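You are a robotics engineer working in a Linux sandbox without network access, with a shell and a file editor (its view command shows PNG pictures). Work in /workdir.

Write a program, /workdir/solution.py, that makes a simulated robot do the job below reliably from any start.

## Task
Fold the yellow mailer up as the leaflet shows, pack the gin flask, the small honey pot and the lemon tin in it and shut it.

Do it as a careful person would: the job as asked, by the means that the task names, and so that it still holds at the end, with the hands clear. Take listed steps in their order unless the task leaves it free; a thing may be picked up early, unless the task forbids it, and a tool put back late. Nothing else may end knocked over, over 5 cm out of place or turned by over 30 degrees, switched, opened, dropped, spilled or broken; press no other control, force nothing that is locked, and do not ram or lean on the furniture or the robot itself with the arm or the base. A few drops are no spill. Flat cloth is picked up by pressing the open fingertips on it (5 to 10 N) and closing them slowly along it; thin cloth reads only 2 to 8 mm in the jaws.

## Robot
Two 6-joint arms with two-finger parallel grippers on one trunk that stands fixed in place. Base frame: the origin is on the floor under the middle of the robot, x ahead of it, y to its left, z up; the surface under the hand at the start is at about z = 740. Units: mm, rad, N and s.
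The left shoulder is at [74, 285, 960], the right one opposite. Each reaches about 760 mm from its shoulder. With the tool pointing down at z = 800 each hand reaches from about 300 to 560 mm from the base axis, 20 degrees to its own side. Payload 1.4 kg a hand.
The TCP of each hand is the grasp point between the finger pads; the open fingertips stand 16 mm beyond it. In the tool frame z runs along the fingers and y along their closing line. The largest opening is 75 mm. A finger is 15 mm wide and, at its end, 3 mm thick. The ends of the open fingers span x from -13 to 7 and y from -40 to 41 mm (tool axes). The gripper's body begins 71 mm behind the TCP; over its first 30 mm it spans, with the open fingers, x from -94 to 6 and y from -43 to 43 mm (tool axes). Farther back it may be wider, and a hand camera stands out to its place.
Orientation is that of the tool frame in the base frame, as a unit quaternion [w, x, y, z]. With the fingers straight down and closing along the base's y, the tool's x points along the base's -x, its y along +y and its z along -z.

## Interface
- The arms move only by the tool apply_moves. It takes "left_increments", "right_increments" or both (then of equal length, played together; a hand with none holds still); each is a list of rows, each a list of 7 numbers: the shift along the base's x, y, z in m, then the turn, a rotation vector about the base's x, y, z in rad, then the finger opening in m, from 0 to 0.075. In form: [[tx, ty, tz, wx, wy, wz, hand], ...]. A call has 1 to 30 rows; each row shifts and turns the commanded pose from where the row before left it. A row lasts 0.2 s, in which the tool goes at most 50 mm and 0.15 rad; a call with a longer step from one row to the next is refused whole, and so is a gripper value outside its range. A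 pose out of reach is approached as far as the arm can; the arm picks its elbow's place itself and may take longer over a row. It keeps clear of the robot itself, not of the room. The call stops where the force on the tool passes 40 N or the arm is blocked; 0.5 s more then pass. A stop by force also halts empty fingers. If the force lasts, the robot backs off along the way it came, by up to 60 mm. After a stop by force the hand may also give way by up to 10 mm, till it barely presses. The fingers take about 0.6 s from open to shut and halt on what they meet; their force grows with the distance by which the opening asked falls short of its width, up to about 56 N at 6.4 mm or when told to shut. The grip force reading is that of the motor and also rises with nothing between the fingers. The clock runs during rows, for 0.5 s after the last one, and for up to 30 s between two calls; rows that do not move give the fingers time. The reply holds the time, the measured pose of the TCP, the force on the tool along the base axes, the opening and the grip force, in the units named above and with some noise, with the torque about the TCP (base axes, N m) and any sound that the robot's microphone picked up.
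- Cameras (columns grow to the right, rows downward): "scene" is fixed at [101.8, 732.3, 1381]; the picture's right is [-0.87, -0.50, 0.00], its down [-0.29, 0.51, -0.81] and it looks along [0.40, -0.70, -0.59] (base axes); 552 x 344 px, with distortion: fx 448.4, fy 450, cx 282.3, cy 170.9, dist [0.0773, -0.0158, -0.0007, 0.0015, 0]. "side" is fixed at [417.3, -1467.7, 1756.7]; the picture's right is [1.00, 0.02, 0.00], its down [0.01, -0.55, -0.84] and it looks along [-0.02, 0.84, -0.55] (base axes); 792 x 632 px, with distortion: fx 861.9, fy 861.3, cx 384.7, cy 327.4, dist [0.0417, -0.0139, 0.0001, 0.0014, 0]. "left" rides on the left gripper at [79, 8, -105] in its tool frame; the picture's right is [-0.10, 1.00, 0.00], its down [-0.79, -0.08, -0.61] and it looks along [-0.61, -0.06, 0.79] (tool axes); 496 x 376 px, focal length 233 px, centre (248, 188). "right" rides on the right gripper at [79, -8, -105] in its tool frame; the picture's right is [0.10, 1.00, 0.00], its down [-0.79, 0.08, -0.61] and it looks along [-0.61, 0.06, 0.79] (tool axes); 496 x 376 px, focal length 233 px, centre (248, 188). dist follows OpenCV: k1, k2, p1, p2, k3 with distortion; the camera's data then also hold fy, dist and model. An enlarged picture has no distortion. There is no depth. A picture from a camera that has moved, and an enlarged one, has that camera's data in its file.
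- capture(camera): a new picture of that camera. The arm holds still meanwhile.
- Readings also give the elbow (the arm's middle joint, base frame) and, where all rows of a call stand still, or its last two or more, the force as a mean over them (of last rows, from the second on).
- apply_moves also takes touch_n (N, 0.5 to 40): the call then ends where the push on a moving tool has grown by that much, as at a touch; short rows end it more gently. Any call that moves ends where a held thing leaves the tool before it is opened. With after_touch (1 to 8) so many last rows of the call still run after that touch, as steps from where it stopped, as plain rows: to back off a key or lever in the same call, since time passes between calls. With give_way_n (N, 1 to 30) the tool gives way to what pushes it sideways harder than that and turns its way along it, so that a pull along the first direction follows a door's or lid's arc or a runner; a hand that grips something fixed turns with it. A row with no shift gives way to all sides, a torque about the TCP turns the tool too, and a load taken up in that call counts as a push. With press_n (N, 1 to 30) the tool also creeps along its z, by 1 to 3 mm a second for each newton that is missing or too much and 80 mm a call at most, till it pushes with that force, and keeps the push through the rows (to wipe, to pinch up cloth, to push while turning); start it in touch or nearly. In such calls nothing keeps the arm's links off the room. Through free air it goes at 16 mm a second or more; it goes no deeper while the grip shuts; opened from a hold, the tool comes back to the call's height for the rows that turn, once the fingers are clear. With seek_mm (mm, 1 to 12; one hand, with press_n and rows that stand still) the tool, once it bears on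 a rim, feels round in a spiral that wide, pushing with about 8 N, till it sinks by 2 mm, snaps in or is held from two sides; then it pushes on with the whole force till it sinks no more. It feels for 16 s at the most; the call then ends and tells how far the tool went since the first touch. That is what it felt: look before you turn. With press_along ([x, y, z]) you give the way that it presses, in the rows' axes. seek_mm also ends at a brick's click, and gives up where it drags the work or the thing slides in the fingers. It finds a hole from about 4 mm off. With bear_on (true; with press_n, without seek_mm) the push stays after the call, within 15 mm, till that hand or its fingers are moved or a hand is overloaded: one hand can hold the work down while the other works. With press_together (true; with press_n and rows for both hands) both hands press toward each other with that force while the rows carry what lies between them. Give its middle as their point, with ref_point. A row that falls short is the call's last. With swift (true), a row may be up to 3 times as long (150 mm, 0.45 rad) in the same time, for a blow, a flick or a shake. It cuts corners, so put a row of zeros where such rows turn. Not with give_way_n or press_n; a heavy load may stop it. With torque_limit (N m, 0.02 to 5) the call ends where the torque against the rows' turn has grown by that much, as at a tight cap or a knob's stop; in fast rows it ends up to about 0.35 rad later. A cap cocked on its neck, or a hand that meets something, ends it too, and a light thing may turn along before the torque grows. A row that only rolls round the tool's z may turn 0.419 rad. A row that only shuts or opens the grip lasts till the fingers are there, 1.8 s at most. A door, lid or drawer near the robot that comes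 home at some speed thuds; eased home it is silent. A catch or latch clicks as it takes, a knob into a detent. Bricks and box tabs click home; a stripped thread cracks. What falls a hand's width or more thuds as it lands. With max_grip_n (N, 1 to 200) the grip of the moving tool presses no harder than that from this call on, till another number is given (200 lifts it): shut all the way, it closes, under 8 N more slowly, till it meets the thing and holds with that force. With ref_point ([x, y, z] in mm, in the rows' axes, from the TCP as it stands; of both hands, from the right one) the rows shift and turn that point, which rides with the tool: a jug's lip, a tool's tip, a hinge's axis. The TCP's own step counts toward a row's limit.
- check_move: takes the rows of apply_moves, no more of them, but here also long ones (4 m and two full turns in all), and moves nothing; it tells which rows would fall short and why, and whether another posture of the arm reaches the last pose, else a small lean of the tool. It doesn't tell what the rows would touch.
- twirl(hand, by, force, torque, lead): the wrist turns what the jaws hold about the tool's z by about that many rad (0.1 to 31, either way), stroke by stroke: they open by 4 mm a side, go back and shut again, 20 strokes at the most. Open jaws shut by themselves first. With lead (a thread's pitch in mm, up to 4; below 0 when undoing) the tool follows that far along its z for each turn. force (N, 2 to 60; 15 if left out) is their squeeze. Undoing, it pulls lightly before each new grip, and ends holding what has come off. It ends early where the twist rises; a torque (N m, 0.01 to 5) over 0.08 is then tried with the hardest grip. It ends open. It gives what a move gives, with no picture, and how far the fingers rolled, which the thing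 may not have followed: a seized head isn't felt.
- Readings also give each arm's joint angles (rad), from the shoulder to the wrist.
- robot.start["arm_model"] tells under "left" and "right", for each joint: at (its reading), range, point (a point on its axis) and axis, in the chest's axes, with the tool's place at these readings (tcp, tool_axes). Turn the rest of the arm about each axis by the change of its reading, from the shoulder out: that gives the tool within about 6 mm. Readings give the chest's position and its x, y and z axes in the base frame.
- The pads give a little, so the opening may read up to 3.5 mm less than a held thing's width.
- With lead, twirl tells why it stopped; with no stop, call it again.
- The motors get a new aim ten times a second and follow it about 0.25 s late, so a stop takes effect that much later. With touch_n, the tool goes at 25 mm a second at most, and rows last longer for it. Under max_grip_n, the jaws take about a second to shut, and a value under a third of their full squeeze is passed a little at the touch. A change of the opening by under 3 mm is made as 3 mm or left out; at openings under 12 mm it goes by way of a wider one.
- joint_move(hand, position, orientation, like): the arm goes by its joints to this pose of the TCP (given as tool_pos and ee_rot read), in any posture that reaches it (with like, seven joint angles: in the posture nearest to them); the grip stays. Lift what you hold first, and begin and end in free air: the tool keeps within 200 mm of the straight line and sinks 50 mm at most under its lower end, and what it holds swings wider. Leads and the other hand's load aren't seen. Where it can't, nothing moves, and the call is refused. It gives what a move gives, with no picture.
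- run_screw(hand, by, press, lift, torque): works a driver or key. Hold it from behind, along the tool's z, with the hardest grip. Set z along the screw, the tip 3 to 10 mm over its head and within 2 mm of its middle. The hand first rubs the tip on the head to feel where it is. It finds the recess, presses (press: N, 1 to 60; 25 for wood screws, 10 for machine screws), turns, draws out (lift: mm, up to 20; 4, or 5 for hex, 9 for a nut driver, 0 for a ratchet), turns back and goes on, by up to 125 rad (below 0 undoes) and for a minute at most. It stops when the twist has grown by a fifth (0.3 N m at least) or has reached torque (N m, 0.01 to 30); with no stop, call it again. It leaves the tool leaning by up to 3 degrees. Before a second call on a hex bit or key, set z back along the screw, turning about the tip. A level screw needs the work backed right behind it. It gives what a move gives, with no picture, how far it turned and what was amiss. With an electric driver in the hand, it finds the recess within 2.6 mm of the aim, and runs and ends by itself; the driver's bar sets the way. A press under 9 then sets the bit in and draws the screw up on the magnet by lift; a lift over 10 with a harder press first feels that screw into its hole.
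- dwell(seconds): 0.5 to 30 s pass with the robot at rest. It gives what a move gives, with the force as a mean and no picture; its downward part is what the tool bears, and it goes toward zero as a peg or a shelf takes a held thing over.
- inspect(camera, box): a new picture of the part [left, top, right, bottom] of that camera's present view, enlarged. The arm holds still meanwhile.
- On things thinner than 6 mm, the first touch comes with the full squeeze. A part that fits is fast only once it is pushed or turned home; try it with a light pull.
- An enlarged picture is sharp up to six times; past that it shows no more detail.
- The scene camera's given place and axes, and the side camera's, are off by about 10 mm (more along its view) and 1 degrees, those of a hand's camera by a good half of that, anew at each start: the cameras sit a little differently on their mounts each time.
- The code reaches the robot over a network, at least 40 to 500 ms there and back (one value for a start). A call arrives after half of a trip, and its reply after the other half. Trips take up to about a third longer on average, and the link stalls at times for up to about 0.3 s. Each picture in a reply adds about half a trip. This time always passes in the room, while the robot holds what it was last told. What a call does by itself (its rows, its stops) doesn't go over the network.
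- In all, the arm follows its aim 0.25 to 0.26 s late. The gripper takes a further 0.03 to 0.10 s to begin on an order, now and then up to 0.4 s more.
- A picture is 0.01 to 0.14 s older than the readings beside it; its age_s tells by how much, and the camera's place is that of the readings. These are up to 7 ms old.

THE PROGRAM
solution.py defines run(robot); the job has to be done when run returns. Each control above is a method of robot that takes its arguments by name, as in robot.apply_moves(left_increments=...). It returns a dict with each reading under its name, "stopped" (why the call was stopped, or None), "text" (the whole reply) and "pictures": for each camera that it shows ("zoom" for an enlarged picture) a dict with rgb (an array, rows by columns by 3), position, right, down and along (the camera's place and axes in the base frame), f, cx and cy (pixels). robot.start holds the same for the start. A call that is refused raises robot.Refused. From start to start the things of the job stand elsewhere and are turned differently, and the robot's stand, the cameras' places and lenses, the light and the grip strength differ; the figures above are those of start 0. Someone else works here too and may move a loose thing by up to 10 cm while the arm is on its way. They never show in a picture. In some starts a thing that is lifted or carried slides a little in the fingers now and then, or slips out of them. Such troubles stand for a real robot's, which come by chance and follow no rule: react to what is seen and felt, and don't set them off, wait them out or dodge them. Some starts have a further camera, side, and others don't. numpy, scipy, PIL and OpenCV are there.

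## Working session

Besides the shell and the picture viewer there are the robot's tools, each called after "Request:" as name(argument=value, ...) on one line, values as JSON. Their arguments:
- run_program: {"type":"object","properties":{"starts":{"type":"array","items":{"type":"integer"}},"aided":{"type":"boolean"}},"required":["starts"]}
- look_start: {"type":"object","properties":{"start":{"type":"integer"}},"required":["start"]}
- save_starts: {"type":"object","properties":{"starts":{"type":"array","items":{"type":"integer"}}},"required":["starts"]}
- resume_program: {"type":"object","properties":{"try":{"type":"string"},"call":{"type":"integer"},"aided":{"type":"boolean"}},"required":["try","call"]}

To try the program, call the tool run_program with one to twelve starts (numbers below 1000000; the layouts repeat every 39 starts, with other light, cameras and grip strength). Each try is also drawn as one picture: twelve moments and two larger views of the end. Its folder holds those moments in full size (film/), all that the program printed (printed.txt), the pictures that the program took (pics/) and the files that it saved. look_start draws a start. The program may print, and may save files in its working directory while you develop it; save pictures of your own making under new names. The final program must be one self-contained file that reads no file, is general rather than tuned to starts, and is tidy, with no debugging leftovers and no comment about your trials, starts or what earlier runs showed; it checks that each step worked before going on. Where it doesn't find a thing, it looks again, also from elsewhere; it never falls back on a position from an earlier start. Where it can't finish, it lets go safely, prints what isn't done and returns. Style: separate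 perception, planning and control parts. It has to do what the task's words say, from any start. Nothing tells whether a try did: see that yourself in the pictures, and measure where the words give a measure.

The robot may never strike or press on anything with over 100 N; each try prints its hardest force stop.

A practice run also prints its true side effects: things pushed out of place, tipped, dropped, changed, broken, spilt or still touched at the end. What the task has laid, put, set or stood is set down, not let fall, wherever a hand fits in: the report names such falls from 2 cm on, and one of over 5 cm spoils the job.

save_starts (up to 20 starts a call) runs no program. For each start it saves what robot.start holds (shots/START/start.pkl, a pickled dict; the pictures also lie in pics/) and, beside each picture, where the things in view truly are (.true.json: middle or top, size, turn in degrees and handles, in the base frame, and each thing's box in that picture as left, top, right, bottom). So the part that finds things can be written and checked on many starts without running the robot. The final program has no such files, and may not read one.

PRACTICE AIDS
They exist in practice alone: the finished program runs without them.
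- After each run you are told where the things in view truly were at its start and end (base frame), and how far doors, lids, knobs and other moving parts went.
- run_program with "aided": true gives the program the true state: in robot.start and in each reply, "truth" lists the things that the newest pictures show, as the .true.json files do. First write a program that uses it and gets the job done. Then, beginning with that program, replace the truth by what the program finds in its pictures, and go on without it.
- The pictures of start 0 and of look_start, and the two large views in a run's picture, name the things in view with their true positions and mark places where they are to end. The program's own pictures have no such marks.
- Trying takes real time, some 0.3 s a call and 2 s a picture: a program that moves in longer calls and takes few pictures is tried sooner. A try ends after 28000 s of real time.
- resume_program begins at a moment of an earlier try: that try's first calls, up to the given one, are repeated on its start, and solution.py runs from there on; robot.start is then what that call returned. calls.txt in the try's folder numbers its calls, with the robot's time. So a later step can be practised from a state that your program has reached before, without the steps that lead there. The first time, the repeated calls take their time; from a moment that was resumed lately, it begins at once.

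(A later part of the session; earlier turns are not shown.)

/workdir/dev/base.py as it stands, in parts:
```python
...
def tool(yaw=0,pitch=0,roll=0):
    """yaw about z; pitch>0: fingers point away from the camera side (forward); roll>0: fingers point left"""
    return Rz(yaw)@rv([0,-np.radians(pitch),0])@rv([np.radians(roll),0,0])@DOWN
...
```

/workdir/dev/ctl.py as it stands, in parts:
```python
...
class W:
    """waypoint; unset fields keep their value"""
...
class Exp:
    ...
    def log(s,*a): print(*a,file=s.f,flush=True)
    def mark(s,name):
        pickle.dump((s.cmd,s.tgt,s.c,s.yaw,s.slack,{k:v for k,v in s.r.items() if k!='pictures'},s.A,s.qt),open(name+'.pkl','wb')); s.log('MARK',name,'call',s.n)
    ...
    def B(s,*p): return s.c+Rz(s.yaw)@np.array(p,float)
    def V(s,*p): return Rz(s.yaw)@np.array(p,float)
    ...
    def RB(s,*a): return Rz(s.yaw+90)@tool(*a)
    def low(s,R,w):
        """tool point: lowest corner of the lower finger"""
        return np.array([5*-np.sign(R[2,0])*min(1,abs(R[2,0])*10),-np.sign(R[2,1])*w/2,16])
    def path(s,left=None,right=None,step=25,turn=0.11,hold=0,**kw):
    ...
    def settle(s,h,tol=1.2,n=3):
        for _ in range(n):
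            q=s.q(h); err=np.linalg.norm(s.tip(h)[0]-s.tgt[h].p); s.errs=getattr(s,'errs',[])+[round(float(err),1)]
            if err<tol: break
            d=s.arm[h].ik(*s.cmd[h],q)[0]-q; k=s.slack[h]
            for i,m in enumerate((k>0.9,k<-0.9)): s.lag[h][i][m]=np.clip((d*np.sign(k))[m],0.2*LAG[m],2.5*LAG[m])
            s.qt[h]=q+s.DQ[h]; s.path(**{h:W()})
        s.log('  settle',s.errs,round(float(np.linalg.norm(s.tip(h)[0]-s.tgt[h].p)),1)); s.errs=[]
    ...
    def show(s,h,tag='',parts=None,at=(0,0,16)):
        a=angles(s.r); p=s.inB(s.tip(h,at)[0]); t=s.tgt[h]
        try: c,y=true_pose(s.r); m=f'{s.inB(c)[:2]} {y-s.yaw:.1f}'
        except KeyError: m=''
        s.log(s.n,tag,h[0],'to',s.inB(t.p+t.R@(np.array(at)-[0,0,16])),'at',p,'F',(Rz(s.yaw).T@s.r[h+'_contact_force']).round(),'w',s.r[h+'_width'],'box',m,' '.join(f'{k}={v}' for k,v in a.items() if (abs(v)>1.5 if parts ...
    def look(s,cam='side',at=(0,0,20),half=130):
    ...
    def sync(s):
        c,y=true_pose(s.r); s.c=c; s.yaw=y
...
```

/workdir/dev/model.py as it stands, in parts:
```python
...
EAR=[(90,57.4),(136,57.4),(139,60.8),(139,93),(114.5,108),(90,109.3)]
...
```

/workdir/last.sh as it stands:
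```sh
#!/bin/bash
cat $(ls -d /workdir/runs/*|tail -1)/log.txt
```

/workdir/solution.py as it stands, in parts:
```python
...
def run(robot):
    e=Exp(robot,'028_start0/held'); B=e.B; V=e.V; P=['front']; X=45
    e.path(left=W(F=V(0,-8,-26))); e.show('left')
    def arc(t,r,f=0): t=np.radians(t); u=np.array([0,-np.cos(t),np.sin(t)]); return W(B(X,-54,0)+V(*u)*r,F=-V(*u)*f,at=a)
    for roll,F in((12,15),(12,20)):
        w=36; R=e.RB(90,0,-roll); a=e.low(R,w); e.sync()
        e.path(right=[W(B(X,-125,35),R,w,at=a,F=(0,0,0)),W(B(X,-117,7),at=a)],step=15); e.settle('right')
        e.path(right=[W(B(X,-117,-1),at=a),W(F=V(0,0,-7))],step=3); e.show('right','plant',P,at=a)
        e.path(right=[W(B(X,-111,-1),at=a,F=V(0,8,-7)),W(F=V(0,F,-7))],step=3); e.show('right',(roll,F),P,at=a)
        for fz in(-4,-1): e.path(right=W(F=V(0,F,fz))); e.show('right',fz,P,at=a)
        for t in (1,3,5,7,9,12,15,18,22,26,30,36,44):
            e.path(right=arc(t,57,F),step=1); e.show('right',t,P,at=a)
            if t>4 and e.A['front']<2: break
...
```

Request:
resume_program(try="028_start0", call=2, aided=true)

```text
start 0: the program ran to its end; ended at 9 s after 2 calls; force stops 0; side effects: kit box back is still touched; picture: runs/031_start0/film.png
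truly, at the start (base frame, mm): yellow mailer middle [398.0, -63.0, 741.0], turned -98.0 degrees; gin flask middle [425.0, 259.0, 751.0], turned 180.0 degrees; yellow mailer inside top [402.0, -63.0, 743.0], turned -98.0 degrees; small honey pot middle [303.0, -439.0, 756.0], turned 156.0 degrees; lemon tin middle [421.0, -387.0, 749.0], turned 136.0 degrees; yellow mailer left front ear middle [334.0, 62.0, 741.0], turned to -0.0 degrees (shut 90.0, open 0.0); yellow mailer front wall middle [317.0, -50.0, 741.0], turned to 0.0 degrees (shut 90.0, open 0.0); yellow mailer left outer wall middle [416.0, 59.0, 741.0], turned to -0.0 degrees (shut 90.0, open 0.0); yellow mailer left wall top middle [421.0, 91.0, 741.0], turned to 0.0 degrees (shut 90.0, open 0.0); yellow mailer right inner wall middle [371.0, -247.0, 741.0], turned to 0.0 degrees (shut 90.0, open 0.0); yellow mailer right wall top middle [376.0, -216.0, 741.0], turned to 0.0 degrees (shut 90.0, open 0.0); yellow mailer right front ear middle [301.0, -163.0, 741.0], turned to -0.0 degrees (shut 90.0, open 0.0); yellow mailer right outer wall middle [381.0, -184.0, 741.0], turned to -0.0 degrees (shut 90.0, open 0.0); yellow mailer left inner wall middle [426.0, 122.0, 741.0], turned to 0.0 degrees (shut 90.0, open 0.0); yellow mailer left back ear middle [496.0, 38.0, 741.0], turned to 0.0 degrees (shut 90.0, open 0.0); yellow mailer right back ear middle [463.0, -187.0, 741.0], turned to 0.0 degrees (shut 90.0, open 0.0)
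truly, at the end (base frame, mm): yellow mailer middle [398.0, -63.0, 741.0], turned -98.0 degrees; gin flask middle [425.0, 259.0, 751.0], turned 180.0 degrees; yellow mailer inside top [402.0, -63.0, 743.0], turned -98.0 degrees; small honey pot middle [303.0, -439.0, 756.0], turned 156.0 degrees; lemon tin middle [421.0, -387.0, 749.0], turned 136.0 degrees; yellow mailer left outer wall middle [416.0, 59.0, 742.0], turned to 0.0 degrees (shut 90.0, open 0.0); yellow mailer left back ear middle [496.0, 38.0, 742.0], turned to 0.0 degrees (shut 90.0, open 0.0); yellow mailer back wall middle [481.0, -75.0, 741.0], turned to 0.0 degrees (shut 90.0, open 0.0); yellow mailer left wall top middle [421.0, 91.0, 742.0], turned to -0.0 degrees (shut 90.0, open 0.0); yellow mailer left front ear middle [334.0, 62.0, 742.0], turned to 0.0 degrees (shut 90.0, open 0.0); yellow mailer front wall middle [317.0, -50.0, 742.0], turned to -0.0 degrees (shut 90.0, open 0.0); yellow mailer left inner wall middle [426.0, 122.0, 742.0], turned to -0.0 degrees (shut 90.0, open 0.0); yellow mailer right front ear middle [301.0, -163.0, 742.0], turned to -0.0 degrees (shut 90.0, open 0.0); yellow mailer left lid wing middle [577.0, 16.0, 742.0], turned to 0.0 degrees (shut 90.0, open 0.0); yellow mailer lid middle [561.0, -86.0, 742.0], turned to -0.0 degrees (shut 90.0, open 0.0); yellow mailer right outer wall middle [381.0, -184.0, 742.0], turned to 0.0 degrees (shut 90.0, open 0.0)
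truly, parts that move: yellow mailer left front ear turns from 90 (shut) to 0 (open) degrees: -0 at the start, -0 to -0 on the way, 0 at the end; yellow mailer front wall turns from 90 (shut) to 0 (open) degrees: 0 at the start, 0 to 0 on the way, -0 at the end; yellow mailer left outer wall turns from 90 (shut) to 0 (open) degrees: -0 at the start, -0 to -0 on the way, 0 at the end; yellow mailer left wall top turns from 90 (shut) to 0 (open) degrees: 0 at the start, 0 to 0 on the way, -0 at the end; yellow mailer right inner wall turns from 90 (shut) to 0 (open) degrees: 0 at the start, 0 to 0 on the way, 0 at the end; yellow mailer right wall top turns from 90 (shut) to 0 (open) degrees: 0 at the start, 0 to 0 on the way, 0 at the end; yellow mailer right front ear turns from 90 (shut) to 0 (open) degrees: -0 at the start, -0 to -0 on the way, -0 at the end; yellow mailer right outer wall turns from 90 (shut) to 0 (open) degrees: -0 at the start, -0 to -0 on the way, 0 at the end
ERR stopped
```

```bash
cd /workdir; ./last.sh
```

```text
TEXT ['stops so far: 1', 'stopped in row 4 (left hand): the arm was blocked (hand on something outside); the commanded pose is now the measured one']
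```

```bash
cd /workdir
sed -i "/e.path(left=W(F=V(0,-8,-26)))/d; /e.path(left=W(F=V(0,0,-20)))/d; s/for roll,F in((12,15),(12,20))/for roll,F in((12,13),)/" solution.py
```

```text
(no output)
```

Request:
resume_program(try="028_start0", call=2, aided=true)

```text
start 0: the program ran to its end; ended at 43 s after 29 calls; force stops 0; side effects: kit box is still touched; kit box back is still touched; picture: runs/032_start0/film.png
truly, at the start (base frame, mm): yellow mailer middle [398.0, -63.0, 741.0], turned -98.0 degrees; gin flask middle [425.0, 259.0, 751.0], turned 180.0 degrees; yellow mailer inside top [402.0, -63.0, 743.0], turned -98.0 degrees; small honey pot middle [303.0, -439.0, 756.0], turned 156.0 degrees; lemon tin middle [421.0, -387.0, 749.0], turned 136.0 degrees; yellow mailer left front ear middle [334.0, 62.0, 741.0], turned to -0.0 degrees (shut 90.0, open 0.0); yellow mailer front wall middle [317.0, -50.0, 741.0], turned to 0.0 degrees (shut 90.0, open 0.0); yellow mailer left outer wall middle [416.0, 59.0, 741.0], turned to -0.0 degrees (shut 90.0, open 0.0); yellow mailer left wall top middle [421.0, 91.0, 741.0], turned to 0.0 degrees (shut 90.0, open 0.0); yellow mailer right inner wall middle [371.0, -247.0, 741.0], turned to 0.0 degrees (shut 90.0, open 0.0); yellow mailer right wall top middle [376.0, -216.0, 741.0], turned to 0.0 degrees (shut 90.0, open 0.0); yellow mailer right front ear middle [301.0, -163.0, 741.0], turned to -0.0 degrees (shut 90.0, open 0.0); yellow mailer right outer wall middle [381.0, -184.0, 741.0], turned to -0.0 degrees (shut 90.0, open 0.0); yellow mailer left inner wall middle [426.0, 122.0, 741.0], turned to 0.0 degrees (shut 90.0, open 0.0); yellow mailer left back ear middle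 [496.0, 38.0, 741.0], turned to 0.0 degrees (shut 90.0, open 0.0); yellow mailer right back ear middle [463.0, -187.0, 741.0], turned to 0.0 degrees (shut 90.0, open 0.0)
truly, at the end (base frame, mm): yellow mailer middle [408.0, -64.0, 741.0], turned -95.0 degrees; gin flask middle [425.0, 259.0, 751.0], turned 180.0 degrees; yellow mailer inside top [412.0, -65.0, 743.0], turned -95.0 degrees; small honey pot middle [303.0, -439.0, 756.0], turned 156.0 degrees; lemon tin middle [421.0, -387.0, 749.0], turned 136.0 degrees; yellow mailer left outer wall middle [419.0, 58.0, 742.0], turned to 0.4 degrees (shut 90.0, open 0.0); yellow mailer right front ear middle [318.0, -170.0, 749.0], turned to 18.9 degrees (shut 90.0, open 0.0); yellow mailer left back ear middle [499.0, 42.0, 742.0], turned to 0.3 degrees (shut 90.0, open 0.0); yellow mailer back wall middle [491.0, -71.0, 741.0], turned to 0.0 degrees (shut 90.0, open 0.0); yellow mailer left wall top middle [421.0, 90.0, 742.0], turned to -0.0 degrees (shut 90.0, open 0.0); yellow mailer left front ear middle [337.0, 56.0, 742.0], turned to 0.1 degrees (shut 90.0, open 0.0); yellow mailer front wall middle [326.0, -57.0, 741.0], turned to 0.0 degrees (shut 90.0, open 0.0); yellow mailer right outer wall middle [398.0, -187.0, 742.0], turned to 0.3 degrees (shut 90.0, open 0.0); yellow mailer right wall top middle [395.0, -219.0, 742.0], turned to -0.0 degrees (shut 90.0, open 0.0); yellow mailer left inner wall middle [424.0, 122.0, 742.0], turned to -0.0 degrees (shut 90.0, open 0.0); yellow mailer right inner wall middle [393.0, -250.0, 742.0], turned to -0.0 degrees (shut 90.0, open 0.0)
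truly, parts that move: yellow mailer left front ear turns from 90 (shut) to 0 (open) degrees: -0 at the start, -0 to 0.1 on the way, 0.1 at the end; yellow mailer front wall turns from 90 (shut) to 0 (open) degrees: 0 at the start, 0 to 1.1 on the way, 0 at the end; yellow mailer left outer wall turns from 90 (shut) to 0 (open) degrees: -0 at the start, -0 to 0.5 on the way, 0.4 at the end; yellow mailer left wall top turns from 90 (shut) to 0 (open) degrees: 0 at the start, 0 to 0 on the way, -0 at the end; yellow mailer right inner wall turns from 90 (shut) to 0 (open) degrees: 0 at the start, 0 to 0 on the way, -0 at the end; yellow mailer right wall top turns from 90 (shut) to 0 (open) degrees: 0 at the start, 0 to 0 on the way, -0 at the end; yellow mailer right front ear turns from 90 (shut) to 0 (open) degrees: -0 at the start, -0 to 46.5 on the way, 18.9 at the end; yellow mailer right outer wall turns from 90 (shut) to 0 (open) degrees: -0 at the start, -0 to 0.3 on the way, 0.3 at the end
```

```bash
cd /workdir; ./last.sh
```

```text
  settle [2.4, 0.6] 0.6
3 plant r to [  45. -117.   -1.] at [  43.9 -118.    -0.4] F [ 2. -1. 11.] w 36.1 box [-0.1  1. ] 0.0 front=-0.0
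4 (12, 13) r to [  45. -111.   -1.] at [  48.3 -100.     0.5] F [  5. -11.   5.] w 36.8 box [0.1 6.1] 1.9 front=-0.0
5 -4 r to [  45. -111.   -1.] at [ 49.4 -98.1   1.2] F [  2. -10.   3.] w 36.8 box [0.  7.1] 2.0 front=0.4
6 -1 r to [  45. -111.   -1.] at [ 50.8 -95.8   2. ] F [  8. -12.   2.] w 36.8 box [-0.3  9.1] 3.0 front=1.1
7 1 r to [  45. -111.    1.] at [ 41.1 -67.7  13.5] F [-0. -1. -4.] w 36.1 box [ 0.6 10.2] 3.3 front=0.4
8 3 r to [  45.  -110.9    3. ] at [ 39.5 -61.1  16.7] F [-3. -1. -4.] w 35.9 box [ 0.6 10.2] 3.3 front=0.4
9 5 r to [  45.  -110.8    5. ] at [ 39.1 -60.4  18.4] F [-1. -2. -4.] w 35.9 box [ 0.6 10.2] 3.3 front=0.4
11 off r to [  45.1 -118.5   25.7] at [  44.5 -115.7   26.5] F [-4.  3. -2.] w 36.1 box [ 0.6 10.2] 3.3 
  settle [1.1] 1.1
13 plant r to [145. -78.  -1.] at [146.5 -79.8  -2.2] F [0. 0. 8.] w 36.1 box [0. 0.] 0.0 feR=0.0 front=0.4
14 (12, 6) r to [139. -78.  -1.] at [137.2 -78.5  -1.8] F [ 7. -4.  6.] w 36.6 box [0. 0.] 0.0 feR=-0.0 front=0.0
15 -3 r to [139. -78.  -1.] at [137.  -78.3  -1.6] F [ 6. -3.  2.] w 36.6 box [0. 0.] 0.0 feR=-0.0 front=0.0
16 0 r to [139. -78.  -1.] at [136.7 -78.1  -1.5] F [ 6. -0.  1.] w 36.8 box [0. 0.] 0.0 feR=-0.0 front=0.0
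17 2 r to [139.  -78.    1.7] at [136.7 -78.2   2.9] F [ 5.  2. -4.] w 36.6 box [0. 0.] 0.0 feR=4.7 front=0.0
18 5 r to [138.8 -78.    4.3] at [136.6 -78.    5.2] F [ 4.  1. -3.] w 36.6 box [0. 0.] 0.0 feR=7.3 front=0.0
19 8 r to [138.5 -78.    6.8] at [136.3 -78.1   6.9] F [ 5.  2. -4.] w 36.6 box [0. 0.] 0.0 feR=9.5 front=0.0
20 12 r to [137.9 -78.   10.2] at [135.8 -78.    9.5] F [ 5. -0. -3.] w 36.6 box [0. 0.] 0.0 feR=12.8 front=0.0
21 16 r to [137.1 -78.   13.5] at [134.9 -78.2  13.5] F [ 6.  1. -3.] w 36.6 box [0. 0.] 0.0 feR=17.4 front=0.0
22 20 r to [136.  -78.   16.8] at [134.3 -78.3  15.7] F [ 5.  0. -2.] w 36.6 box [0. 0.] -0.0 feR=20.1 front=0.0
23 26 r to [134.  -78.   21.5] at [132.2 -78.   20.5] F [ 5.  1. -0.] w 36.6 box [-1.  -0.1] -0.0 feR=26.1 front=0.0
24 32 r to [131.6 -78.   26. ] at [130.5 -78.2  23.9] F [ 4.  0. -1.] w 36.3 box [-1.  -0.1] 0.0 feR=30.4 front=0.0
25 40 r to [127.5 -78.   31.5] at [126.8 -78.   29. ] F [ 6. -0. -2.] w 36.6 box [-1.  -0.1] 0.0 feR=37.5 front=0.0
26 50 r to [121.5 -78.   37.5] at [122.1 -77.9  35.2] F [ 5. -3. -1.] w 36.3 box [-1.  -0.1] 0.0 feR=46.5 front=0.0
28 off r to [114.9 -77.   77.4] at [114.1 -77.6  76.8] F [-1. -1. -2.] w 36.1 box [-1.  -0.1] 0.0 feR=18.9
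MARK end call 29
```

```bash
cd /workdir
cat > solution.py <<'E'
import sys; sys.path.insert(0,'/workdir/dev')
from ctl import *
@guard
def run(robot):
    e=Exp(robot,'028_start0/held'); B=e.B; V=e.V; P=['front','feR']; X=103
    def arc(t,r,f=0): t=np.radians(t); u=np.array([0,-np.cos(t),np.sin(t)]); return W(B(X,-54,0)+V(*u)*r,F=-V(*u)*f,at=a)
    for roll,F in((12,6),(12,6)):
        w=36; R=e.RB(90,0,-roll); a=e.low(R,w); e.sync()
        e.path(right=[W(B(X,-125,35),R,w,at=a,F=(0,0,0)),W(B(X,-115,7),at=a)],step=15); e.settle('right')
        e.path(right=[W(B(X,-115,-1),at=a),W(F=V(0,0,-6))],step=3); e.show('right','plant',P,at=a)
        e.path(right=[W(B(X,-109,-1),at=a,F=V(0,F,-6))],step=3); e.show('right',(roll,F),P,at=a); e.look('right',a,20)
        for fz in(-3,0): e.path(right=W(F=V(0,F,fz))); e.show('right',fz,P,at=a)
        for t in (2,5,8,12,16,20,26,32,40,50):
            e.path(right=arc(t,55,F),step=1.5); e.show('right',t,P,at=a)
            if t>4 and e.A['front']<2: break
        e.path(right=W(F=(0,0,0))); e.path(right=arc(t+5,85)); e.show('right','off')
        if e.A['front']>4: break
        X+=3
    e.look('side'); e.mark('end')
E
```

```text
(no output)
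```

Request:
resume_program(try="028_start0", call=2, aided=true)

```text
start 0: the program ran to its end; ended at 32 s after 25 calls; force stops 0; side effects: kit box is still touched; kit box back is still touched; picture: runs/033_start0/film.png
truly, at the start (base frame, mm): yellow mailer middle [398.0, -63.0, 741.0], turned -98.0 degrees; gin flask middle [425.0, 259.0, 751.0], turned 180.0 degrees; yellow mailer inside top [402.0, -63.0, 743.0], turned -98.0 degrees; small honey pot middle [303.0, -439.0, 756.0], turned 156.0 degrees; lemon tin middle [421.0, -387.0, 749.0], turned 136.0 degrees; yellow mailer left front ear middle [334.0, 62.0, 741.0], turned to -0.0 degrees (shut 90.0, open 0.0); yellow mailer front wall middle [317.0, -50.0, 741.0], turned to 0.0 degrees (shut 90.0, open 0.0); yellow mailer left outer wall middle [416.0, 59.0, 741.0], turned to -0.0 degrees (shut 90.0, open 0.0); yellow mailer left wall top middle [421.0, 91.0, 741.0], turned to 0.0 degrees (shut 90.0, open 0.0); yellow mailer right inner wall middle [371.0, -247.0, 741.0], turned to 0.0 degrees (shut 90.0, open 0.0); yellow mailer right wall top middle [376.0, -216.0, 741.0], turned to 0.0 degrees (shut 90.0, open 0.0); yellow mailer right front ear middle [301.0, -163.0, 741.0], turned to -0.0 degrees (shut 90.0, open 0.0); yellow mailer right outer wall middle [381.0, -184.0, 741.0], turned to -0.0 degrees (shut 90.0, open 0.0); yellow mailer left inner wall middle [426.0, 122.0, 741.0], turned to 0.0 degrees (shut 90.0, open 0.0); yellow mailer left back ear middle [496.0, 38.0, 741.0], turned to 0.0 degrees (shut 90.0, open 0.0); yellow mailer right back ear middle [463.0, -187.0, 741.0], turned to 0.0 degrees (shut 90.0, open 0.0)
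truly, at the end (base frame, mm): yellow mailer middle [401.0, -64.0, 741.0], turned -97.0 degrees; gin flask middle [425.0, 259.0, 751.0], turned 180.0 degrees; yellow mailer inside top [405.0, -65.0, 743.0], turned -97.0 degrees; small honey pot middle [303.0, -439.0, 756.0], turned 156.0 degrees; lemon tin middle [421.0, -387.0, 749.0], turned 136.0 degrees; yellow mailer right front ear middle [307.0, -167.0, 742.0], turned to 1.2 degrees (shut 90.0, open 0.0); yellow mailer left outer wall middle [416.0, 58.0, 742.0], turned to 0.0 degrees (shut 90.0, open 0.0); yellow mailer left back ear middle [496.0, 39.0, 742.0], turned to 0.0 degrees (shut 90.0, open 0.0); yellow mailer back wall middle [484.0, -74.0, 741.0], turned to 0.0 degrees (shut 90.0, open 0.0); yellow mailer left wall top middle [420.0, 90.0, 742.0], turned to -0.0 degrees (shut 90.0, open 0.0); yellow mailer left front ear middle [334.0, 58.0, 742.0], turned to 0.0 degrees (shut 90.0, open 0.0); yellow mailer front wall middle [319.0, -54.0, 742.0], turned to 0.4 degrees (shut 90.0, open 0.0); yellow mailer left inner wall middle [424.0, 121.0, 742.0], turned to -0.0 degrees (shut 90.0, open 0.0); yellow mailer right outer wall middle [387.0, -186.0, 742.0], turned to 0.1 degrees (shut 90.0, open 0.0); yellow mailer right wall top middle [383.0, -218.0, 742.0], turned to -0.0 degrees (shut 90.0, open 0.0); yellow mailer left lid wing middle [578.0, 19.0, 742.0], turned to 0.0 degrees (shut 90.0, open 0.0)
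truly, parts that move: yellow mailer left front ear turns from 90 (shut) to 0 (open) degrees: -0 at the start, -0 to -0 on the way, 0 at the end; yellow mailer front wall turns from 90 (shut) to 0 (open) degrees: 0 at the start, 0 to 5.8 on the way, 0.4 at the end; yellow mailer left outer wall turns from 90 (shut) to 0 (open) degrees: -0 at the start, -0 to -0 on the way, 0 at the end; yellow mailer left wall top turns from 90 (shut) to 0 (open) degrees: 0 at the start, 0 to 0 on the way, -0 at the end; yellow mailer right inner wall turns from 90 (shut) to 0 (open) degrees: 0 at the start, 0 to 0 on the way, -0 at the end; yellow mailer right wall top turns from 90 (shut) to 0 (open) degrees: 0 at the start, 0 to 0 on the way, -0 at the end; yellow mailer right front ear turns from 90 (shut) to 0 (open) degrees: -0 at the start, -0 to 2.2 on the way, 1.2 at the end; yellow mailer right outer wall turns from 90 (shut) to 0 (open) degrees: -0 at the start, -0 to 0.1 on the way, 0.1 at the end
```

```bash
cd /workdir; ./last.sh
```

```text
  settle [3.3, 1.1] 1.1
3 plant r to [ 103. -115.   -1.] at [ 102.1 -115.5   -0.7] F [-1. -1. 10.] w 36.1 box [-0.1  1. ] 0.0 feR=-0.0 front=-0.0
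4 (12, 6) r to [ 103. -109.   -1.] at [ 102.7 -106.2   -0.2] F [ 1. -4.  4.] w 36.3 box [-0.1  1. ] 0.3 feR=-0.0 front=-0.0
6 -3 r to [ 103. -109.   -1.] at [ 102.8 -105.2    0.1] F [-2. -4.  1.] w 36.6 box [-0.1  1. ] 0.3 feR=-0.0 front=-0.0
7 0 r to [ 103. -109.   -1.] at [ 103.  -104.9    0.1] F [ 3. -7.  0.] w 36.6 box [-0.1  1. ] 0.3 feR=-0.0 front=0.0
8 2 r to [ 103.  -109.     1.9] at [ 103.6 -103.9    3. ] F [-3. -3. -5.] w 36.6 box [-0.3  2. ] 0.4 feR=0.0 front=2.8
9 5 r to [ 103.  -108.8    4.8] at [ 103.6 -103.6    5.4] F [-0. -4. -4.] w 36.6 box [-0.3  2. ] 0.9 feR=0.3 front=5.4
10 8 r to [ 103.  -108.5    7.7] at [ 92.2 -80.7  15.4] F [ 0. -1. -4.] w 36.1 box [-0.3  2. ] 0.9 feR=0.6 front=0.5
12 off r to [ 103.1 -119.2   22.9] at [ 103.5 -117.4   22.4] F [-3.  2. -2.] w 36.1 box [-0.3  2. ] 0.9 
  settle [0.5] 0.5
14 plant r to [ 106. -115.   -1.] at [ 105.6 -117.    -1.1] F [ 0. -1.  8.] w 36.1 box [0. 0.] 0.0 feR=0.6 front=0.4
15 (12, 6) r to [ 106. -109.   -1.] at [ 104.6 -107.5   -0.3] F [ 3. -8.  6.] w 36.6 box [0. 0.] 0.1 feR=0.5 front=0.1
17 -3 r to [ 106. -109.   -1.] at [ 104.8 -106.9   -0.2] F [-1. -6.  2.] w 36.6 box [1.  0.1] 0.2 feR=0.5 front=-0.0
18 0 r to [ 106. -109.   -1.] at [ 105.5 -105.9    0. ] F [ 2. -8.  2.] w 36.6 box [0.9 1.1] 0.2 feR=0.5 front=0.0
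19 2 r to [ 106.  -109.     1.9] at [ 105.8 -105.2    1.5] F [ 1. -4. -3.] w 36.6 box [0.9 1.1] 0.3 feR=0.5 front=1.6
20 5 r to [ 106.  -108.8    4.8] at [ 105.9 -105.     4.1] F [-1. -4. -4.] w 36.6 box [0.9 1.1] 0.3 feR=0.9 front=4.3
21 8 r to [ 106.  -108.5    7.7] at [ 105.9 -104.4    6.3] F [ 2. -4. -5.] w 36.6 box [0.9 1.1] 0.3 feR=2.2 front=5.8
22 12 r to [ 106.  -107.8   11.4] at [ 94.6 -81.7  19.2] F [-1. -1. -2.] w 36.1 box [0.9 1.1] 0.3 feR=1.2 front=0.4
24 off r to [ 106.3 -117.7   28.6] at [ 106.9 -117.5   29.2] F [-2.  3. -1.] w 36.1 box [0.9 1.1] 0.3 
MARK end call 25
```

View /workdir/v/a.png

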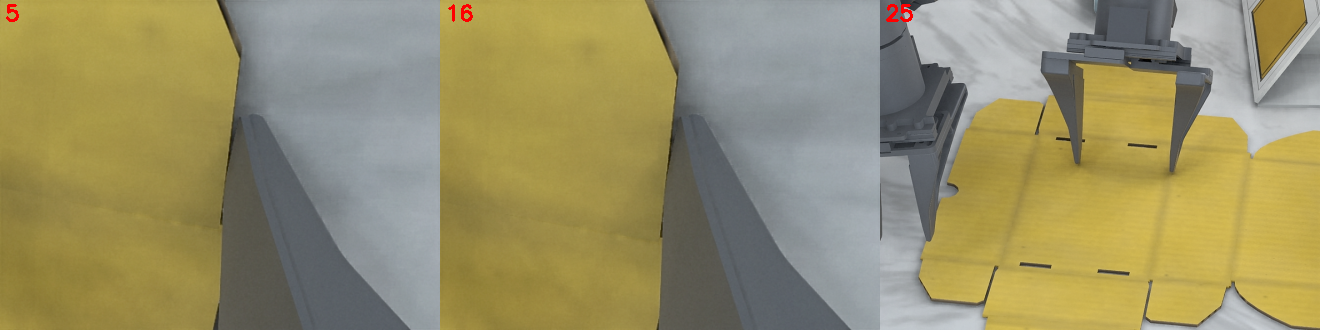

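```bash
cd /workdir
cat > solution.py <<'E'
import sys; sys.path.insert(0,'/workdir/dev')
from ctl import *
@guard
def run(robot):
    e=Exp(robot,'032_start0/end'); B=e.B; V=e.V; P=['front','feR']; e.sync()
    w=0; R=e.RB(90,0,-35); a=np.array([0,0,16])
    def arc(t,r,x,off=3): t=np.radians(t); u=np.array([0,-np.cos(t),np.sin(t)]); n=np.array([0,-np.sin(t),-np.cos(t)]); return B(x,-54,0)+V(*(u*r+n*off))
    e.path(right=[W(B(125,-120,70),R,w),W(B(122,-118,8))],step=15); e.settle('right'); e.show('right')
    e.path(right=[W(B(122,-118,1)),W(B(122,-101,1),F=V(0,0,-1))],step=3); e.show('right',0,P); e.look('side',(100,-100,0),50)
    for x,z in((112,2),(102,4),(92,7),(80,10),(65,12)):
        e.path(right=W(B(x,-101,z),F=(0,0,0)),step=3); e.show('right',0,P)
    e.look('side',(100,-100,0),50); e.mark('under')
    for t in (25,40,55,70,85,100,110,120):
        e.path(right=W(arc(t,46,60),e.RB(90,0,-35+max(0,t-40)*0.3)),step=5); e.show('right',t,P)
    e.look('side'); 
    for t in (110,100,90,70):
        e.path(right=W(arc(t,46,60)),step=5); e.show('right',t,P)
    e.look('side'); e.mark('end')
E
```

```text
(no output)
```

Request:
resume_program(try="032_start0", call=29, aided=true)

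```text
start 0: the program ran to its end; ended at 47 s after 2 calls; force stops 0; side effects: kit box is still touched; kit box back is still touched; picture: runs/034_start0/film.png
truly, at the start (base frame, mm): yellow mailer middle [398.0, -63.0, 741.0], turned -98.0 degrees; gin flask middle [425.0, 259.0, 751.0], turned 180.0 degrees; yellow mailer inside top [402.0, -63.0, 743.0], turned -98.0 degrees; small honey pot middle [303.0, -439.0, 756.0], turned 156.0 degrees; lemon tin middle [421.0, -387.0, 749.0], turned 136.0 degrees; yellow mailer left front ear middle [334.0, 62.0, 741.0], turned to -0.0 degrees (shut 90.0, open 0.0); yellow mailer front wall middle [317.0, -50.0, 741.0], turned to 0.0 degrees (shut 90.0, open 0.0); yellow mailer left outer wall middle [416.0, 59.0, 741.0], turned to -0.0 degrees (shut 90.0, open 0.0); yellow mailer left wall top middle [421.0, 91.0, 741.0], turned to 0.0 degrees (shut 90.0, open 0.0); yellow mailer right inner wall middle [371.0, -247.0, 741.0], turned to 0.0 degrees (shut 90.0, open 0.0); yellow mailer right wall top middle [376.0, -216.0, 741.0], turned to 0.0 degrees (shut 90.0, open 0.0); yellow mailer right front ear middle [301.0, -163.0, 741.0], turned to -0.0 degrees (shut 90.0, open 0.0); yellow mailer right outer wall middle [381.0, -184.0, 741.0], turned to -0.0 degrees (shut 90.0, open 0.0); yellow mailer left inner wall middle [426.0, 122.0, 741.0], turned to 0.0 degrees (shut 90.0, open 0.0); yellow mailer left back ear middle [496.0, 38.0, 741.0], turned to 0.0 degrees (shut 90.0, open 0.0); yellow mailer right back ear middle [463.0, -187.0, 741.0], turned to 0.0 degrees (shut 90.0, open 0.0)
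truly, at the end (base frame, mm): yellow mailer middle [408.0, -64.0, 741.0], turned -95.0 degrees; gin flask middle [425.0, 259.0, 751.0], turned 180.0 degrees; yellow mailer inside top [412.0, -65.0, 743.0], turned -95.0 degrees; small honey pot middle [303.0, -439.0, 756.0], turned 156.0 degrees; lemon tin middle [421.0, -387.0, 749.0], turned 136.0 degrees; yellow mailer right front ear middle [318.0, -170.0, 749.0], turned to 18.9 degrees (shut 90.0, open 0.0); yellow mailer left outer wall middle [419.0, 58.0, 742.0], turned to 0.4 degrees (shut 90.0, open 0.0); yellow mailer left back ear middle [499.0, 42.0, 742.0], turned to 0.3 degrees (shut 90.0, open 0.0); yellow mailer back wall middle [491.0, -71.0, 741.0], turned to 0.0 degrees (shut 90.0, open 0.0); yellow mailer left wall top middle [421.0, 90.0, 742.0], turned to -0.0 degrees (shut 90.0, open 0.0); yellow mailer left front ear middle [337.0, 56.0, 742.0], turned to 0.1 degrees (shut 90.0, open 0.0); yellow mailer front wall middle [326.0, -57.0, 741.0], turned to 0.0 degrees (shut 90.0, open 0.0); yellow mailer left inner wall middle [424.0, 122.0, 742.0], turned to -0.0 degrees (shut 90.0, open 0.0); yellow mailer right outer wall middle [398.0, -187.0, 742.0], turned to 0.3 degrees (shut 90.0, open 0.0); yellow mailer right wall top middle [395.0, -219.0, 742.0], turned to -0.0 degrees (shut 90.0, open 0.0); yellow mailer right inner wall middle [393.0, -250.0, 742.0], turned to -0.0 degrees (shut 90.0, open 0.0)
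truly, parts that move: yellow mailer left front ear turns from 90 (shut) to 0 (open) degrees: -0 at the start, -0 to 0.1 on the way, 0.1 at the end; yellow mailer front wall turns from 90 (shut) to 0 (open) degrees: 0 at the start, 0 to 1.1 on the way, 0 at the end; yellow mailer left outer wall turns from 90 (shut) to 0 (open) degrees: -0 at the start, -0 to 0.5 on the way, 0.4 at the end; yellow mailer left wall top turns from 90 (shut) to 0 (open) degrees: 0 at the start, 0 to 0 on the way, -0 at the end; yellow mailer right inner wall turns from 90 (shut) to 0 (open) degrees: 0 at the start, 0 to 0 on the way, -0 at the end; yellow mailer right wall top turns from 90 (shut) to 0 (open) degrees: 0 at the start, 0 to 0 on the way, -0 at the end; yellow mailer right front ear turns from 90 (shut) to 0 (open) degrees: -0 at the start, -0 to 46.5 on the way, 18.9 at the end; yellow mailer right outer wall turns from 90 (shut) to 0 (open) degrees: -0 at the start, -0 to 0.3 on the way, 0.3 at the end
ERR stopped
```

```bash
cd /workdir; ./last.sh; tail -3 runs/032_start0/calls.txt | cut -c1-150
```

```text
TEXT ["right hand out of reach, approached as far as the arm can: row 20 (row 20: the arm would meet the robot's body; short by 5.0 mm and 0.0 rad)"]
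29 41.8 s apply_moves
30 42.8 s apply_moves
31 42.9 s inspect
```

```bash
cd /workdir; sed -i "s/R=e.RB(90,0,-35)/R=e.RB(90,0,-18)/; s/e.RB(90,0,-35+max(0,t-40)\*0.3)/e.RB(90,0,-18-min(max(0,t-40)*0.3,15))/; s/W(B(125,-120,70),R,w)/W(B(125,-110,70),R,w)/; s/-101,1),F=V(0,0,-1))/-102,1),F=V(0,0,-1))/" solution.py
```

```text
(no output)
```

Request:
resume_program(try="032_start0", call=31, aided=true)

```text
start 0: the program ran to its end; ended at 73 s after 24 calls; force stops 0; side effects: kit box is still touched; kit box back is still touched; picture: runs/035_start0/film.png
truly, at the start (base frame, mm): yellow mailer middle [398.0, -63.0, 741.0], turned -98.0 degrees; gin flask middle [425.0, 259.0, 751.0], turned 180.0 degrees; yellow mailer inside top [402.0, -63.0, 743.0], turned -98.0 degrees; small honey pot middle [303.0, -439.0, 756.0], turned 156.0 degrees; lemon tin middle [421.0, -387.0, 749.0], turned 136.0 degrees; yellow mailer left front ear middle [334.0, 62.0, 741.0], turned to -0.0 degrees (shut 90.0, open 0.0); yellow mailer front wall middle [317.0, -50.0, 741.0], turned to 0.0 degrees (shut 90.0, open 0.0); yellow mailer left outer wall middle [416.0, 59.0, 741.0], turned to -0.0 degrees (shut 90.0, open 0.0); yellow mailer left wall top middle [421.0, 91.0, 741.0], turned to 0.0 degrees (shut 90.0, open 0.0); yellow mailer right inner wall middle [371.0, -247.0, 741.0], turned to 0.0 degrees (shut 90.0, open 0.0); yellow mailer right wall top middle [376.0, -216.0, 741.0], turned to 0.0 degrees (shut 90.0, open 0.0); yellow mailer right front ear middle [301.0, -163.0, 741.0], turned to -0.0 degrees (shut 90.0, open 0.0); yellow mailer right outer wall middle [381.0, -184.0, 741.0], turned to -0.0 degrees (shut 90.0, open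 0.0); yellow mailer left inner wall middle [426.0, 122.0, 741.0], turned to 0.0 degrees (shut 90.0, open 0.0); yellow mailer left back ear middle [496.0, 38.0, 741.0], turned to 0.0 degrees (shut 90.0, open 0.0); yellow mailer right back ear middle [463.0, -187.0, 741.0], turned to 0.0 degrees (shut 90.0, open 0.0)
truly, at the end (base frame, mm): yellow mailer middle [408.0, -64.0, 741.0], turned -95.0 degrees; gin flask middle [425.0, 259.0, 751.0], turned 180.0 degrees; yellow mailer inside top [412.0, -65.0, 743.0], turned -95.0 degrees; small honey pot middle [303.0, -439.0, 756.0], turned 156.0 degrees; lemon tin middle [421.0, -387.0, 749.0], turned 136.0 degrees; yellow mailer left outer wall middle [419.0, 58.0, 742.0], turned to 0.4 degrees (shut 90.0, open 0.0); yellow mailer right front ear middle [318.0, -169.0, 750.0], turned to 20.6 degrees (shut 90.0, open 0.0); yellow mailer front wall middle [326.0, -57.0, 742.0], turned to 0.8 degrees (shut 90.0, open 0.0); yellow mailer left back ear middle [499.0, 42.0, 742.0], turned to 0.3 degrees (shut 90.0, open 0.0); yellow mailer back wall middle [491.0, -71.0, 741.0], turned to 0.0 degrees (shut 90.0, open 0.0); yellow mailer left wall top middle [422.0, 90.0, 742.0], turned to -0.0 degrees (shut 90.0, open 0.0); yellow mailer left front ear middle [337.0, 56.0, 742.0], turned to 0.1 degrees (shut 90.0, open 0.0); yellow mailer right outer wall middle [398.0, -187.0, 742.0], turned to 0.3 degrees (shut 90.0, open 0.0); yellow mailer left inner wall middle [424.0, 122.0, 742.0], turned to -0.0 degrees (shut 90.0, open 0.0); yellow mailer right wall top middle [395.0, -219.0, 742.0], turned to -0.0 degrees (shut 90.0, open 0.0); yellow mailer left lid wing middle [582.0, 24.0, 742.0], turned to 0.0 degrees (shut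 90.0, open 0.0)
truly, parts that move: yellow mailer left front ear turns from 90 (shut) to 0 (open) degrees: -0 at the start, -0 to 0.1 on the way, 0.1 at the end; yellow mailer front wall turns from 90 (shut) to 0 (open) degrees: 0 at the start, 0 to 0.8 on the way, 0.8 at the end; yellow mailer left outer wall turns from 90 (shut) to 0 (open) degrees: -0 at the start, -0 to 0.4 on the way, 0.4 at the end; yellow mailer left wall top turns from 90 (shut) to 0 (open) degrees: 0 at the start, 0 to 0 on the way, -0 at the end; yellow mailer right inner wall turns from 90 (shut) to 0 (open) degrees: 0 at the start, 0 to 0 on the way, -0 at the end; yellow mailer right wall top turns from 90 (shut) to 0 (open) degrees: 0 at the start, 0 to 0 on the way, -0 at the end; yellow mailer right front ear turns from 90 (shut) to 0 (open) degrees: -0 at the start, -0 to 20.6 on the way, 20.6 at the end; yellow mailer right outer wall turns from 90 (shut) to 0 (open) degrees: -0 at the start, -0 to 0.3 on the way, 0.3 at the end
```

```bash
cd /workdir; ./last.sh
```

```text
  settle [2.1, 0.8] 0.8
2  r to [ 122. -118.    8.] at [ 122.3 -118.6    7.5] F [-0.  2.  0.] w 0.0 box [0. 0.] 0.0 feR=18.9
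3 0 r to [ 122. -102.    1.] at [ 121.2 -109.2   -0.5] F [ 1. -5.  5.] w 0.0 box [0. 0.] 0.0 feR=18.2 front=0.0
5 0 r to [ 112. -101.    2.] at [ 119.6 -109.6    0.1] F [ 4. -3.  2.] w 0.0 box [0. 0.] 0.0 feR=18.9 front=0.0
6 0 r to [ 102. -101.    4.] at [ 114.  -110.     1.4] F [ 5. -2.  1.] w 0.0 box [0. 0.] 0.0 feR=20.5 front=0.0
7 0 r to [  92. -101.    7.] at [ 103.1 -110.7    4.3] F [ 4. -2.  0.] w 0.0 box [0. 0.] 0.0 feR=20.6 front=0.8
8 0 r to [  80. -101.   10.] at [  83.2 -103.9   10. ] F [3. 0. 2.] w 0.0 box [0. 0.] 0.0 feR=20.6 front=0.8
9 0 r to [  65. -101.   12.] at [  66.2 -101.9   11.3] F [ 4. -0.  2.] w 0.0 box [0. 0.] 0.0 feR=20.6 front=0.8
MARK under call 10
11 25 r to [ 60.  -97.   16.7] at [ 61.6 -97.9  15.7] F [ 3. -1. -0.] w 0.0 box [0. 0.] 0.0 feR=20.6 front=0.8
12 40 r to [ 60.  -91.2  27.3] at [ 60.  -91.2  27.9] F [-0. -0. -4.] w 0.0 box [0. 0.] 0.0 feR=20.6 front=0.8
13 55 r to [ 60.  -82.8  36. ] at [ 60.1 -83.   35.2] F [-2.  1. -2.] w 0.0 box [0. 0.] 0.0 feR=20.6 front=0.8
14 70 r to [ 60.  -72.6  42.2] at [ 59.6 -73.1  41.8] F [-1.  3. -2.] w 0.0 box [0. 0.] 0.0 feR=20.6 front=0.8
15 85 r to [ 60.  -61.   45.6] at [ 60.1 -62.7  45.3] F [ 3. -1.  3.] w 0.0 box [0. 0.] 0.0 feR=20.6 front=0.8
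16 100 r to [ 60.  -49.   45.8] at [ 58.5 -47.5  46.5] F [ 1. -2. -1.] w 0.0 box [0. 0.] 0.0 feR=20.6 front=0.8
17 110 r to [ 60.  -41.1  44.3] at [ 56.9 -39.9  44.9] F [ 2. -2.  2.] w 0.0 box [0. 0.] 0.0 feR=20.6 front=0.8
18 120 r to [ 60.  -33.6  41.3] at [ 58.9 -32.8  41.8] F [ 4. -3.  3.] w 0.0 box [0. 0.] 0.0 feR=20.6 front=0.8
20 110 r to [ 60.  -41.1  44.3] at [ 63.9 -43.2  43.8] F [-3.  3. -2.] w 0.0 box [0. 0.] 0.0 feR=20.6 front=0.8
21 100 r to [ 60.  -49.   45.8] at [ 63.1 -51.   45.8] F [-0.  2. -1.] w 0.0 box [0. 0.] 0.0 feR=20.6 front=0.8
22 90 r to [ 60. -57.  46.] at [ 62.7 -59.2  45.9] F [-3.  1. -0.] w 0.0 box [0. 0.] 0.0 feR=20.6 front=0.8
23 70 r to [ 60.  -72.6  42.2] at [ 59.6 -72.6  42.9] F [-2.  2.  0.] w 0.0 box [0. 0.] 0.0 feR=20.6 front=0.8
MARK end call 24
```

```bash
cd /workdir
cat > solution.py <<'E'
import sys; sys.path.insert(0,'/workdir/dev')
from ctl import *
@guard
def run(robot):
    e=Exp(robot); B=e.B; V=e.V; P=['front']
    e.path(left=W(np.array([300,250,900.]),tool(0,0,0)),right=W(B(0,0,60),tool(50,0,0),70),step=40)
    e.path(right=W(B(0,0,8)),step=15); e.settle('right'); e.path(right=[W(B(0,0,1)),W(F=(0,0,-6))],step=4); e.show('right')
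    c=B(0,0,1)
    for k in range(1,5):
        e.path(right=W(c+np.array([0,40,0])*k/4,tool(50-20.5*k,0,0)),turn=0.08); e.show('right',k)
    e.path(right=W(F=(0,0,0))); e.path(right=W(c+[0,40,50])); e.look('side',half=200); e.sync(); e.log(e.c,e.yaw)
    e.path(right=W(B(0,40,40),tool(90,30,0),70)); e.path(right=W(B(0,20,8)),step=15); e.settle('right'); e.path(right=[W(B(0,20,1)),W(F=(0,0,-15))],step=4); e.show('right'); e.mark('held')
    X=-40
    def arc(t,r,f=0): t=np.radians(t); u=np.array([0,-np.cos(t),np.sin(t)]); return W(B(X,-54,0)+V(*u)*r,F=-V(*u)*f,at=a)
    for roll,F in((12,6),(12,10)):
        w=36; R=tool(e.yaw%360-180,0,-roll); a=e.low(R,w); e.sync(); X=40
        e.path(left=[W(B(X,-125,35),R,w,at=a,F=(0,0,0)),W(B(X,-117,7),at=a)],step=15); e.settle('left')
        e.path(left=[W(B(X,-117,-1),at=a),W(F=V(0,0,-6))],step=3); e.show('left','plant',P,at=a)
        e.path(left=[W(B(X,-111,-1),at=a,F=V(0,F,-6))],step=3); e.show('left',(roll,F),P,at=a); e.look('left',a,20)
        for fz in(-3,0): e.path(left=W(F=V(0,F,fz))); e.show('left',fz,P,at=a)
        for t in (2,5,8,12,16,20,26,32,40,50):
            e.path(left=arc(t,57,F),step=1.5); e.show('left',t,P,at=a)
            if t>4 and e.A['front']<2: break
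        e.path(left=W(F=(0,0,0))); e.path(left=arc(t+5,85)); e.show('left','off')
        if e.A['front']>4: break
    e.look('side'); e.mark('end')
E
```

```text
(no output)
```

Request:
run_program(starts=[0], aided=true)

```text
start 0: the program ran to its end; ended at 25 s after 17 calls; force stops 0; side effects: kit box is still touched; picture: runs/036_start0/film.png
truly, at the start (base frame, mm): yellow mailer middle [398.0, -63.0, 741.0], turned -98.0 degrees; gin flask middle [425.0, 259.0, 751.0], turned 180.0 degrees; yellow mailer inside top [402.0, -63.0, 743.0], turned -98.0 degrees; small honey pot middle [303.0, -439.0, 756.0], turned 156.0 degrees; lemon tin middle [421.0, -387.0, 749.0], turned 136.0 degrees; yellow mailer left front ear middle [334.0, 62.0, 741.0], turned to -0.0 degrees (shut 90.0, open 0.0); yellow mailer front wall middle [317.0, -50.0, 741.0], turned to 0.0 degrees (shut 90.0, open 0.0); yellow mailer left outer wall middle [416.0, 59.0, 741.0], turned to -0.0 degrees (shut 90.0, open 0.0); yellow mailer left wall top middle [421.0, 91.0, 741.0], turned to 0.0 degrees (shut 90.0, open 0.0); yellow mailer right inner wall middle [371.0, -247.0, 741.0], turned to 0.0 degrees (shut 90.0, open 0.0); yellow mailer right wall top middle [376.0, -216.0, 741.0], turned to 0.0 degrees (shut 90.0, open 0.0); yellow mailer right front ear middle [301.0, -163.0, 741.0], turned to -0.0 degrees (shut 90.0, open 0.0); yellow mailer right outer wall middle [381.0, -184.0, 741.0], turned to -0.0 degrees (shut 90.0, open 0.0); yellow mailer left inner wall middle [426.0, 122.0, 741.0], turned to 0.0 degrees (shut 90.0, open 0.0); yellow mailer left back ear middle [496.0, 38.0, 741.0], turned to 0.0 degrees (shut 90.0, open 0.0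); yellow mailer right back ear middle [463.0, -187.0, 741.0], turned to 0.0 degrees (shut 90.0, open 0.0)
truly, at the end (base frame, mm): yellow mailer middle [412.0, -51.0, 741.0], turned -100.0 degrees; gin flask middle [425.0, 259.0, 751.0], turned 180.0 degrees; yellow mailer inside top [416.0, -51.0, 743.0], turned -100.0 degrees; small honey pot middle [303.0, -439.0, 756.0], turned 156.0 degrees; lemon tin middle [421.0, -387.0, 749.0], turned 136.0 degrees; yellow mailer back wall middle [494.0, -65.0, 742.0], turned to 0.1 degrees (shut 90.0, open 0.0); yellow mailer front wall middle [330.0, -36.0, 742.0], turned to 0.1 degrees (shut 90.0, open 0.0); yellow mailer right outer wall middle [391.0, -171.0, 742.0], turned to 0.1 degrees (shut 90.0, open 0.0); yellow mailer right back ear middle [473.0, -176.0, 742.0], turned to 0.0 degrees (shut 90.0, open 0.0); yellow mailer left outer wall middle [433.0, 70.0, 742.0], turned to 0.0 degrees (shut 90.0, open 0.0); yellow mailer left back ear middle [512.0, 47.0, 742.0], turned to 0.1 degrees (shut 90.0, open 0.0); yellow mailer lid middle [574.0, -79.0, 742.0], turned to 0.1 degrees (shut 90.0, open 0.0); yellow mailer right wall top middle [385.0, -203.0, 742.0], turned to 0.0 degrees (shut 90.0, open 0.0); yellow mailer right front ear middle [312.0, -148.0, 742.0], turned to 0.0 degrees (shut 90.0, open 0.0); yellow mailer left front ear middle [351.0, 75.0, 742.0], turned to 0.0 degrees (shut 90.0, open 0.0); yellow mailer left wall top middle [438.0, 102.0, 742.0], turned to 0.0 degrees (shut 90.0, open 0.0)
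truly, parts that move: yellow mailer left front ear turns from 90 (shut) to 0 (open) degrees: -0 at the start, -0 to -0 on the way, 0 at the end; yellow mailer front wall turns from 90 (shut) to 0 (open) degrees: 0 at the start, 0 to 0.1 on the way, 0.1 at the end; yellow mailer left outer wall turns from 90 (shut) to 0 (open) degrees: -0 at the start, -0 to 0.1 on the way, 0 at the end; yellow mailer left wall top turns from 90 (shut) to 0 (open) degrees: 0 at the start, 0 to 0 on the way, 0 at the end; yellow mailer right inner wall turns from 90 (shut) to 0 (open) degrees: 0 at the start, 0 to 0 on the way, -0 at the end; yellow mailer right wall top turns from 90 (shut) to 0 (open) degrees: 0 at the start, 0 to 0 on the way, 0 at the end; yellow mailer right front ear turns from 90 (shut) to 0 (open) degrees: -0 at the start, -0 to -0 on the way, 0 at the end; yellow mailer right outer wall turns from 90 (shut) to 0 (open) degrees: -0 at the start, -0 to 0.1 on the way, 0.1 at the end
ERR unreachable
```

```bash
cd /workdir; ./last.sh
```

```text
  settle [2.0, 1.7, 0.8] 0.8
5  r to [0. 0. 1.] at [-1.8  0.8  1.7] F [ 3. -2.  7.] w 69.9 box [ 0.4 -0.2] 0.2 
6 1 r to [-9.9 -1.4  1. ] at [ 3.5 -8.3  2.3] F [ 8. -6.  7.] w 69.7 box [-0.7  0.6] 0.1 
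7 2 r to [-19.8  -2.9   1. ] at [  3.  -18.7   3.9] F [-1.  3.  8.] w 69.7 box [-1.7  0.5] -0.0 
8 3 r to [-29.7  -4.3   1. ] at [ -2.5 -27.2   5. ] F [1. 1. 8.] w 69.7 box [-4.   2.2] -0.5 
9 4 r to [-39.6  -5.8   1. ] at [-14.2 -33.6   5.9] F [-0.  2.  9.] w 69.5 box [-7.5  5.7] -0.8 
[412.  -51.  741.5] -99.9899025069217
  settle [4.4, 3.1, 1.2] 1.2
17  r to [ 0. 20.  1.] at [ 1. 20.  2.] F [ 1. -0. 19.] w 69.9 box [0. 0.] 0.0 
MARK held call 17
UNREACH left [  -1.3 -114.6   54.4] 0.04404693546280151 [ 51.5  27.1 112.   32.2  96.3 118. ]
```

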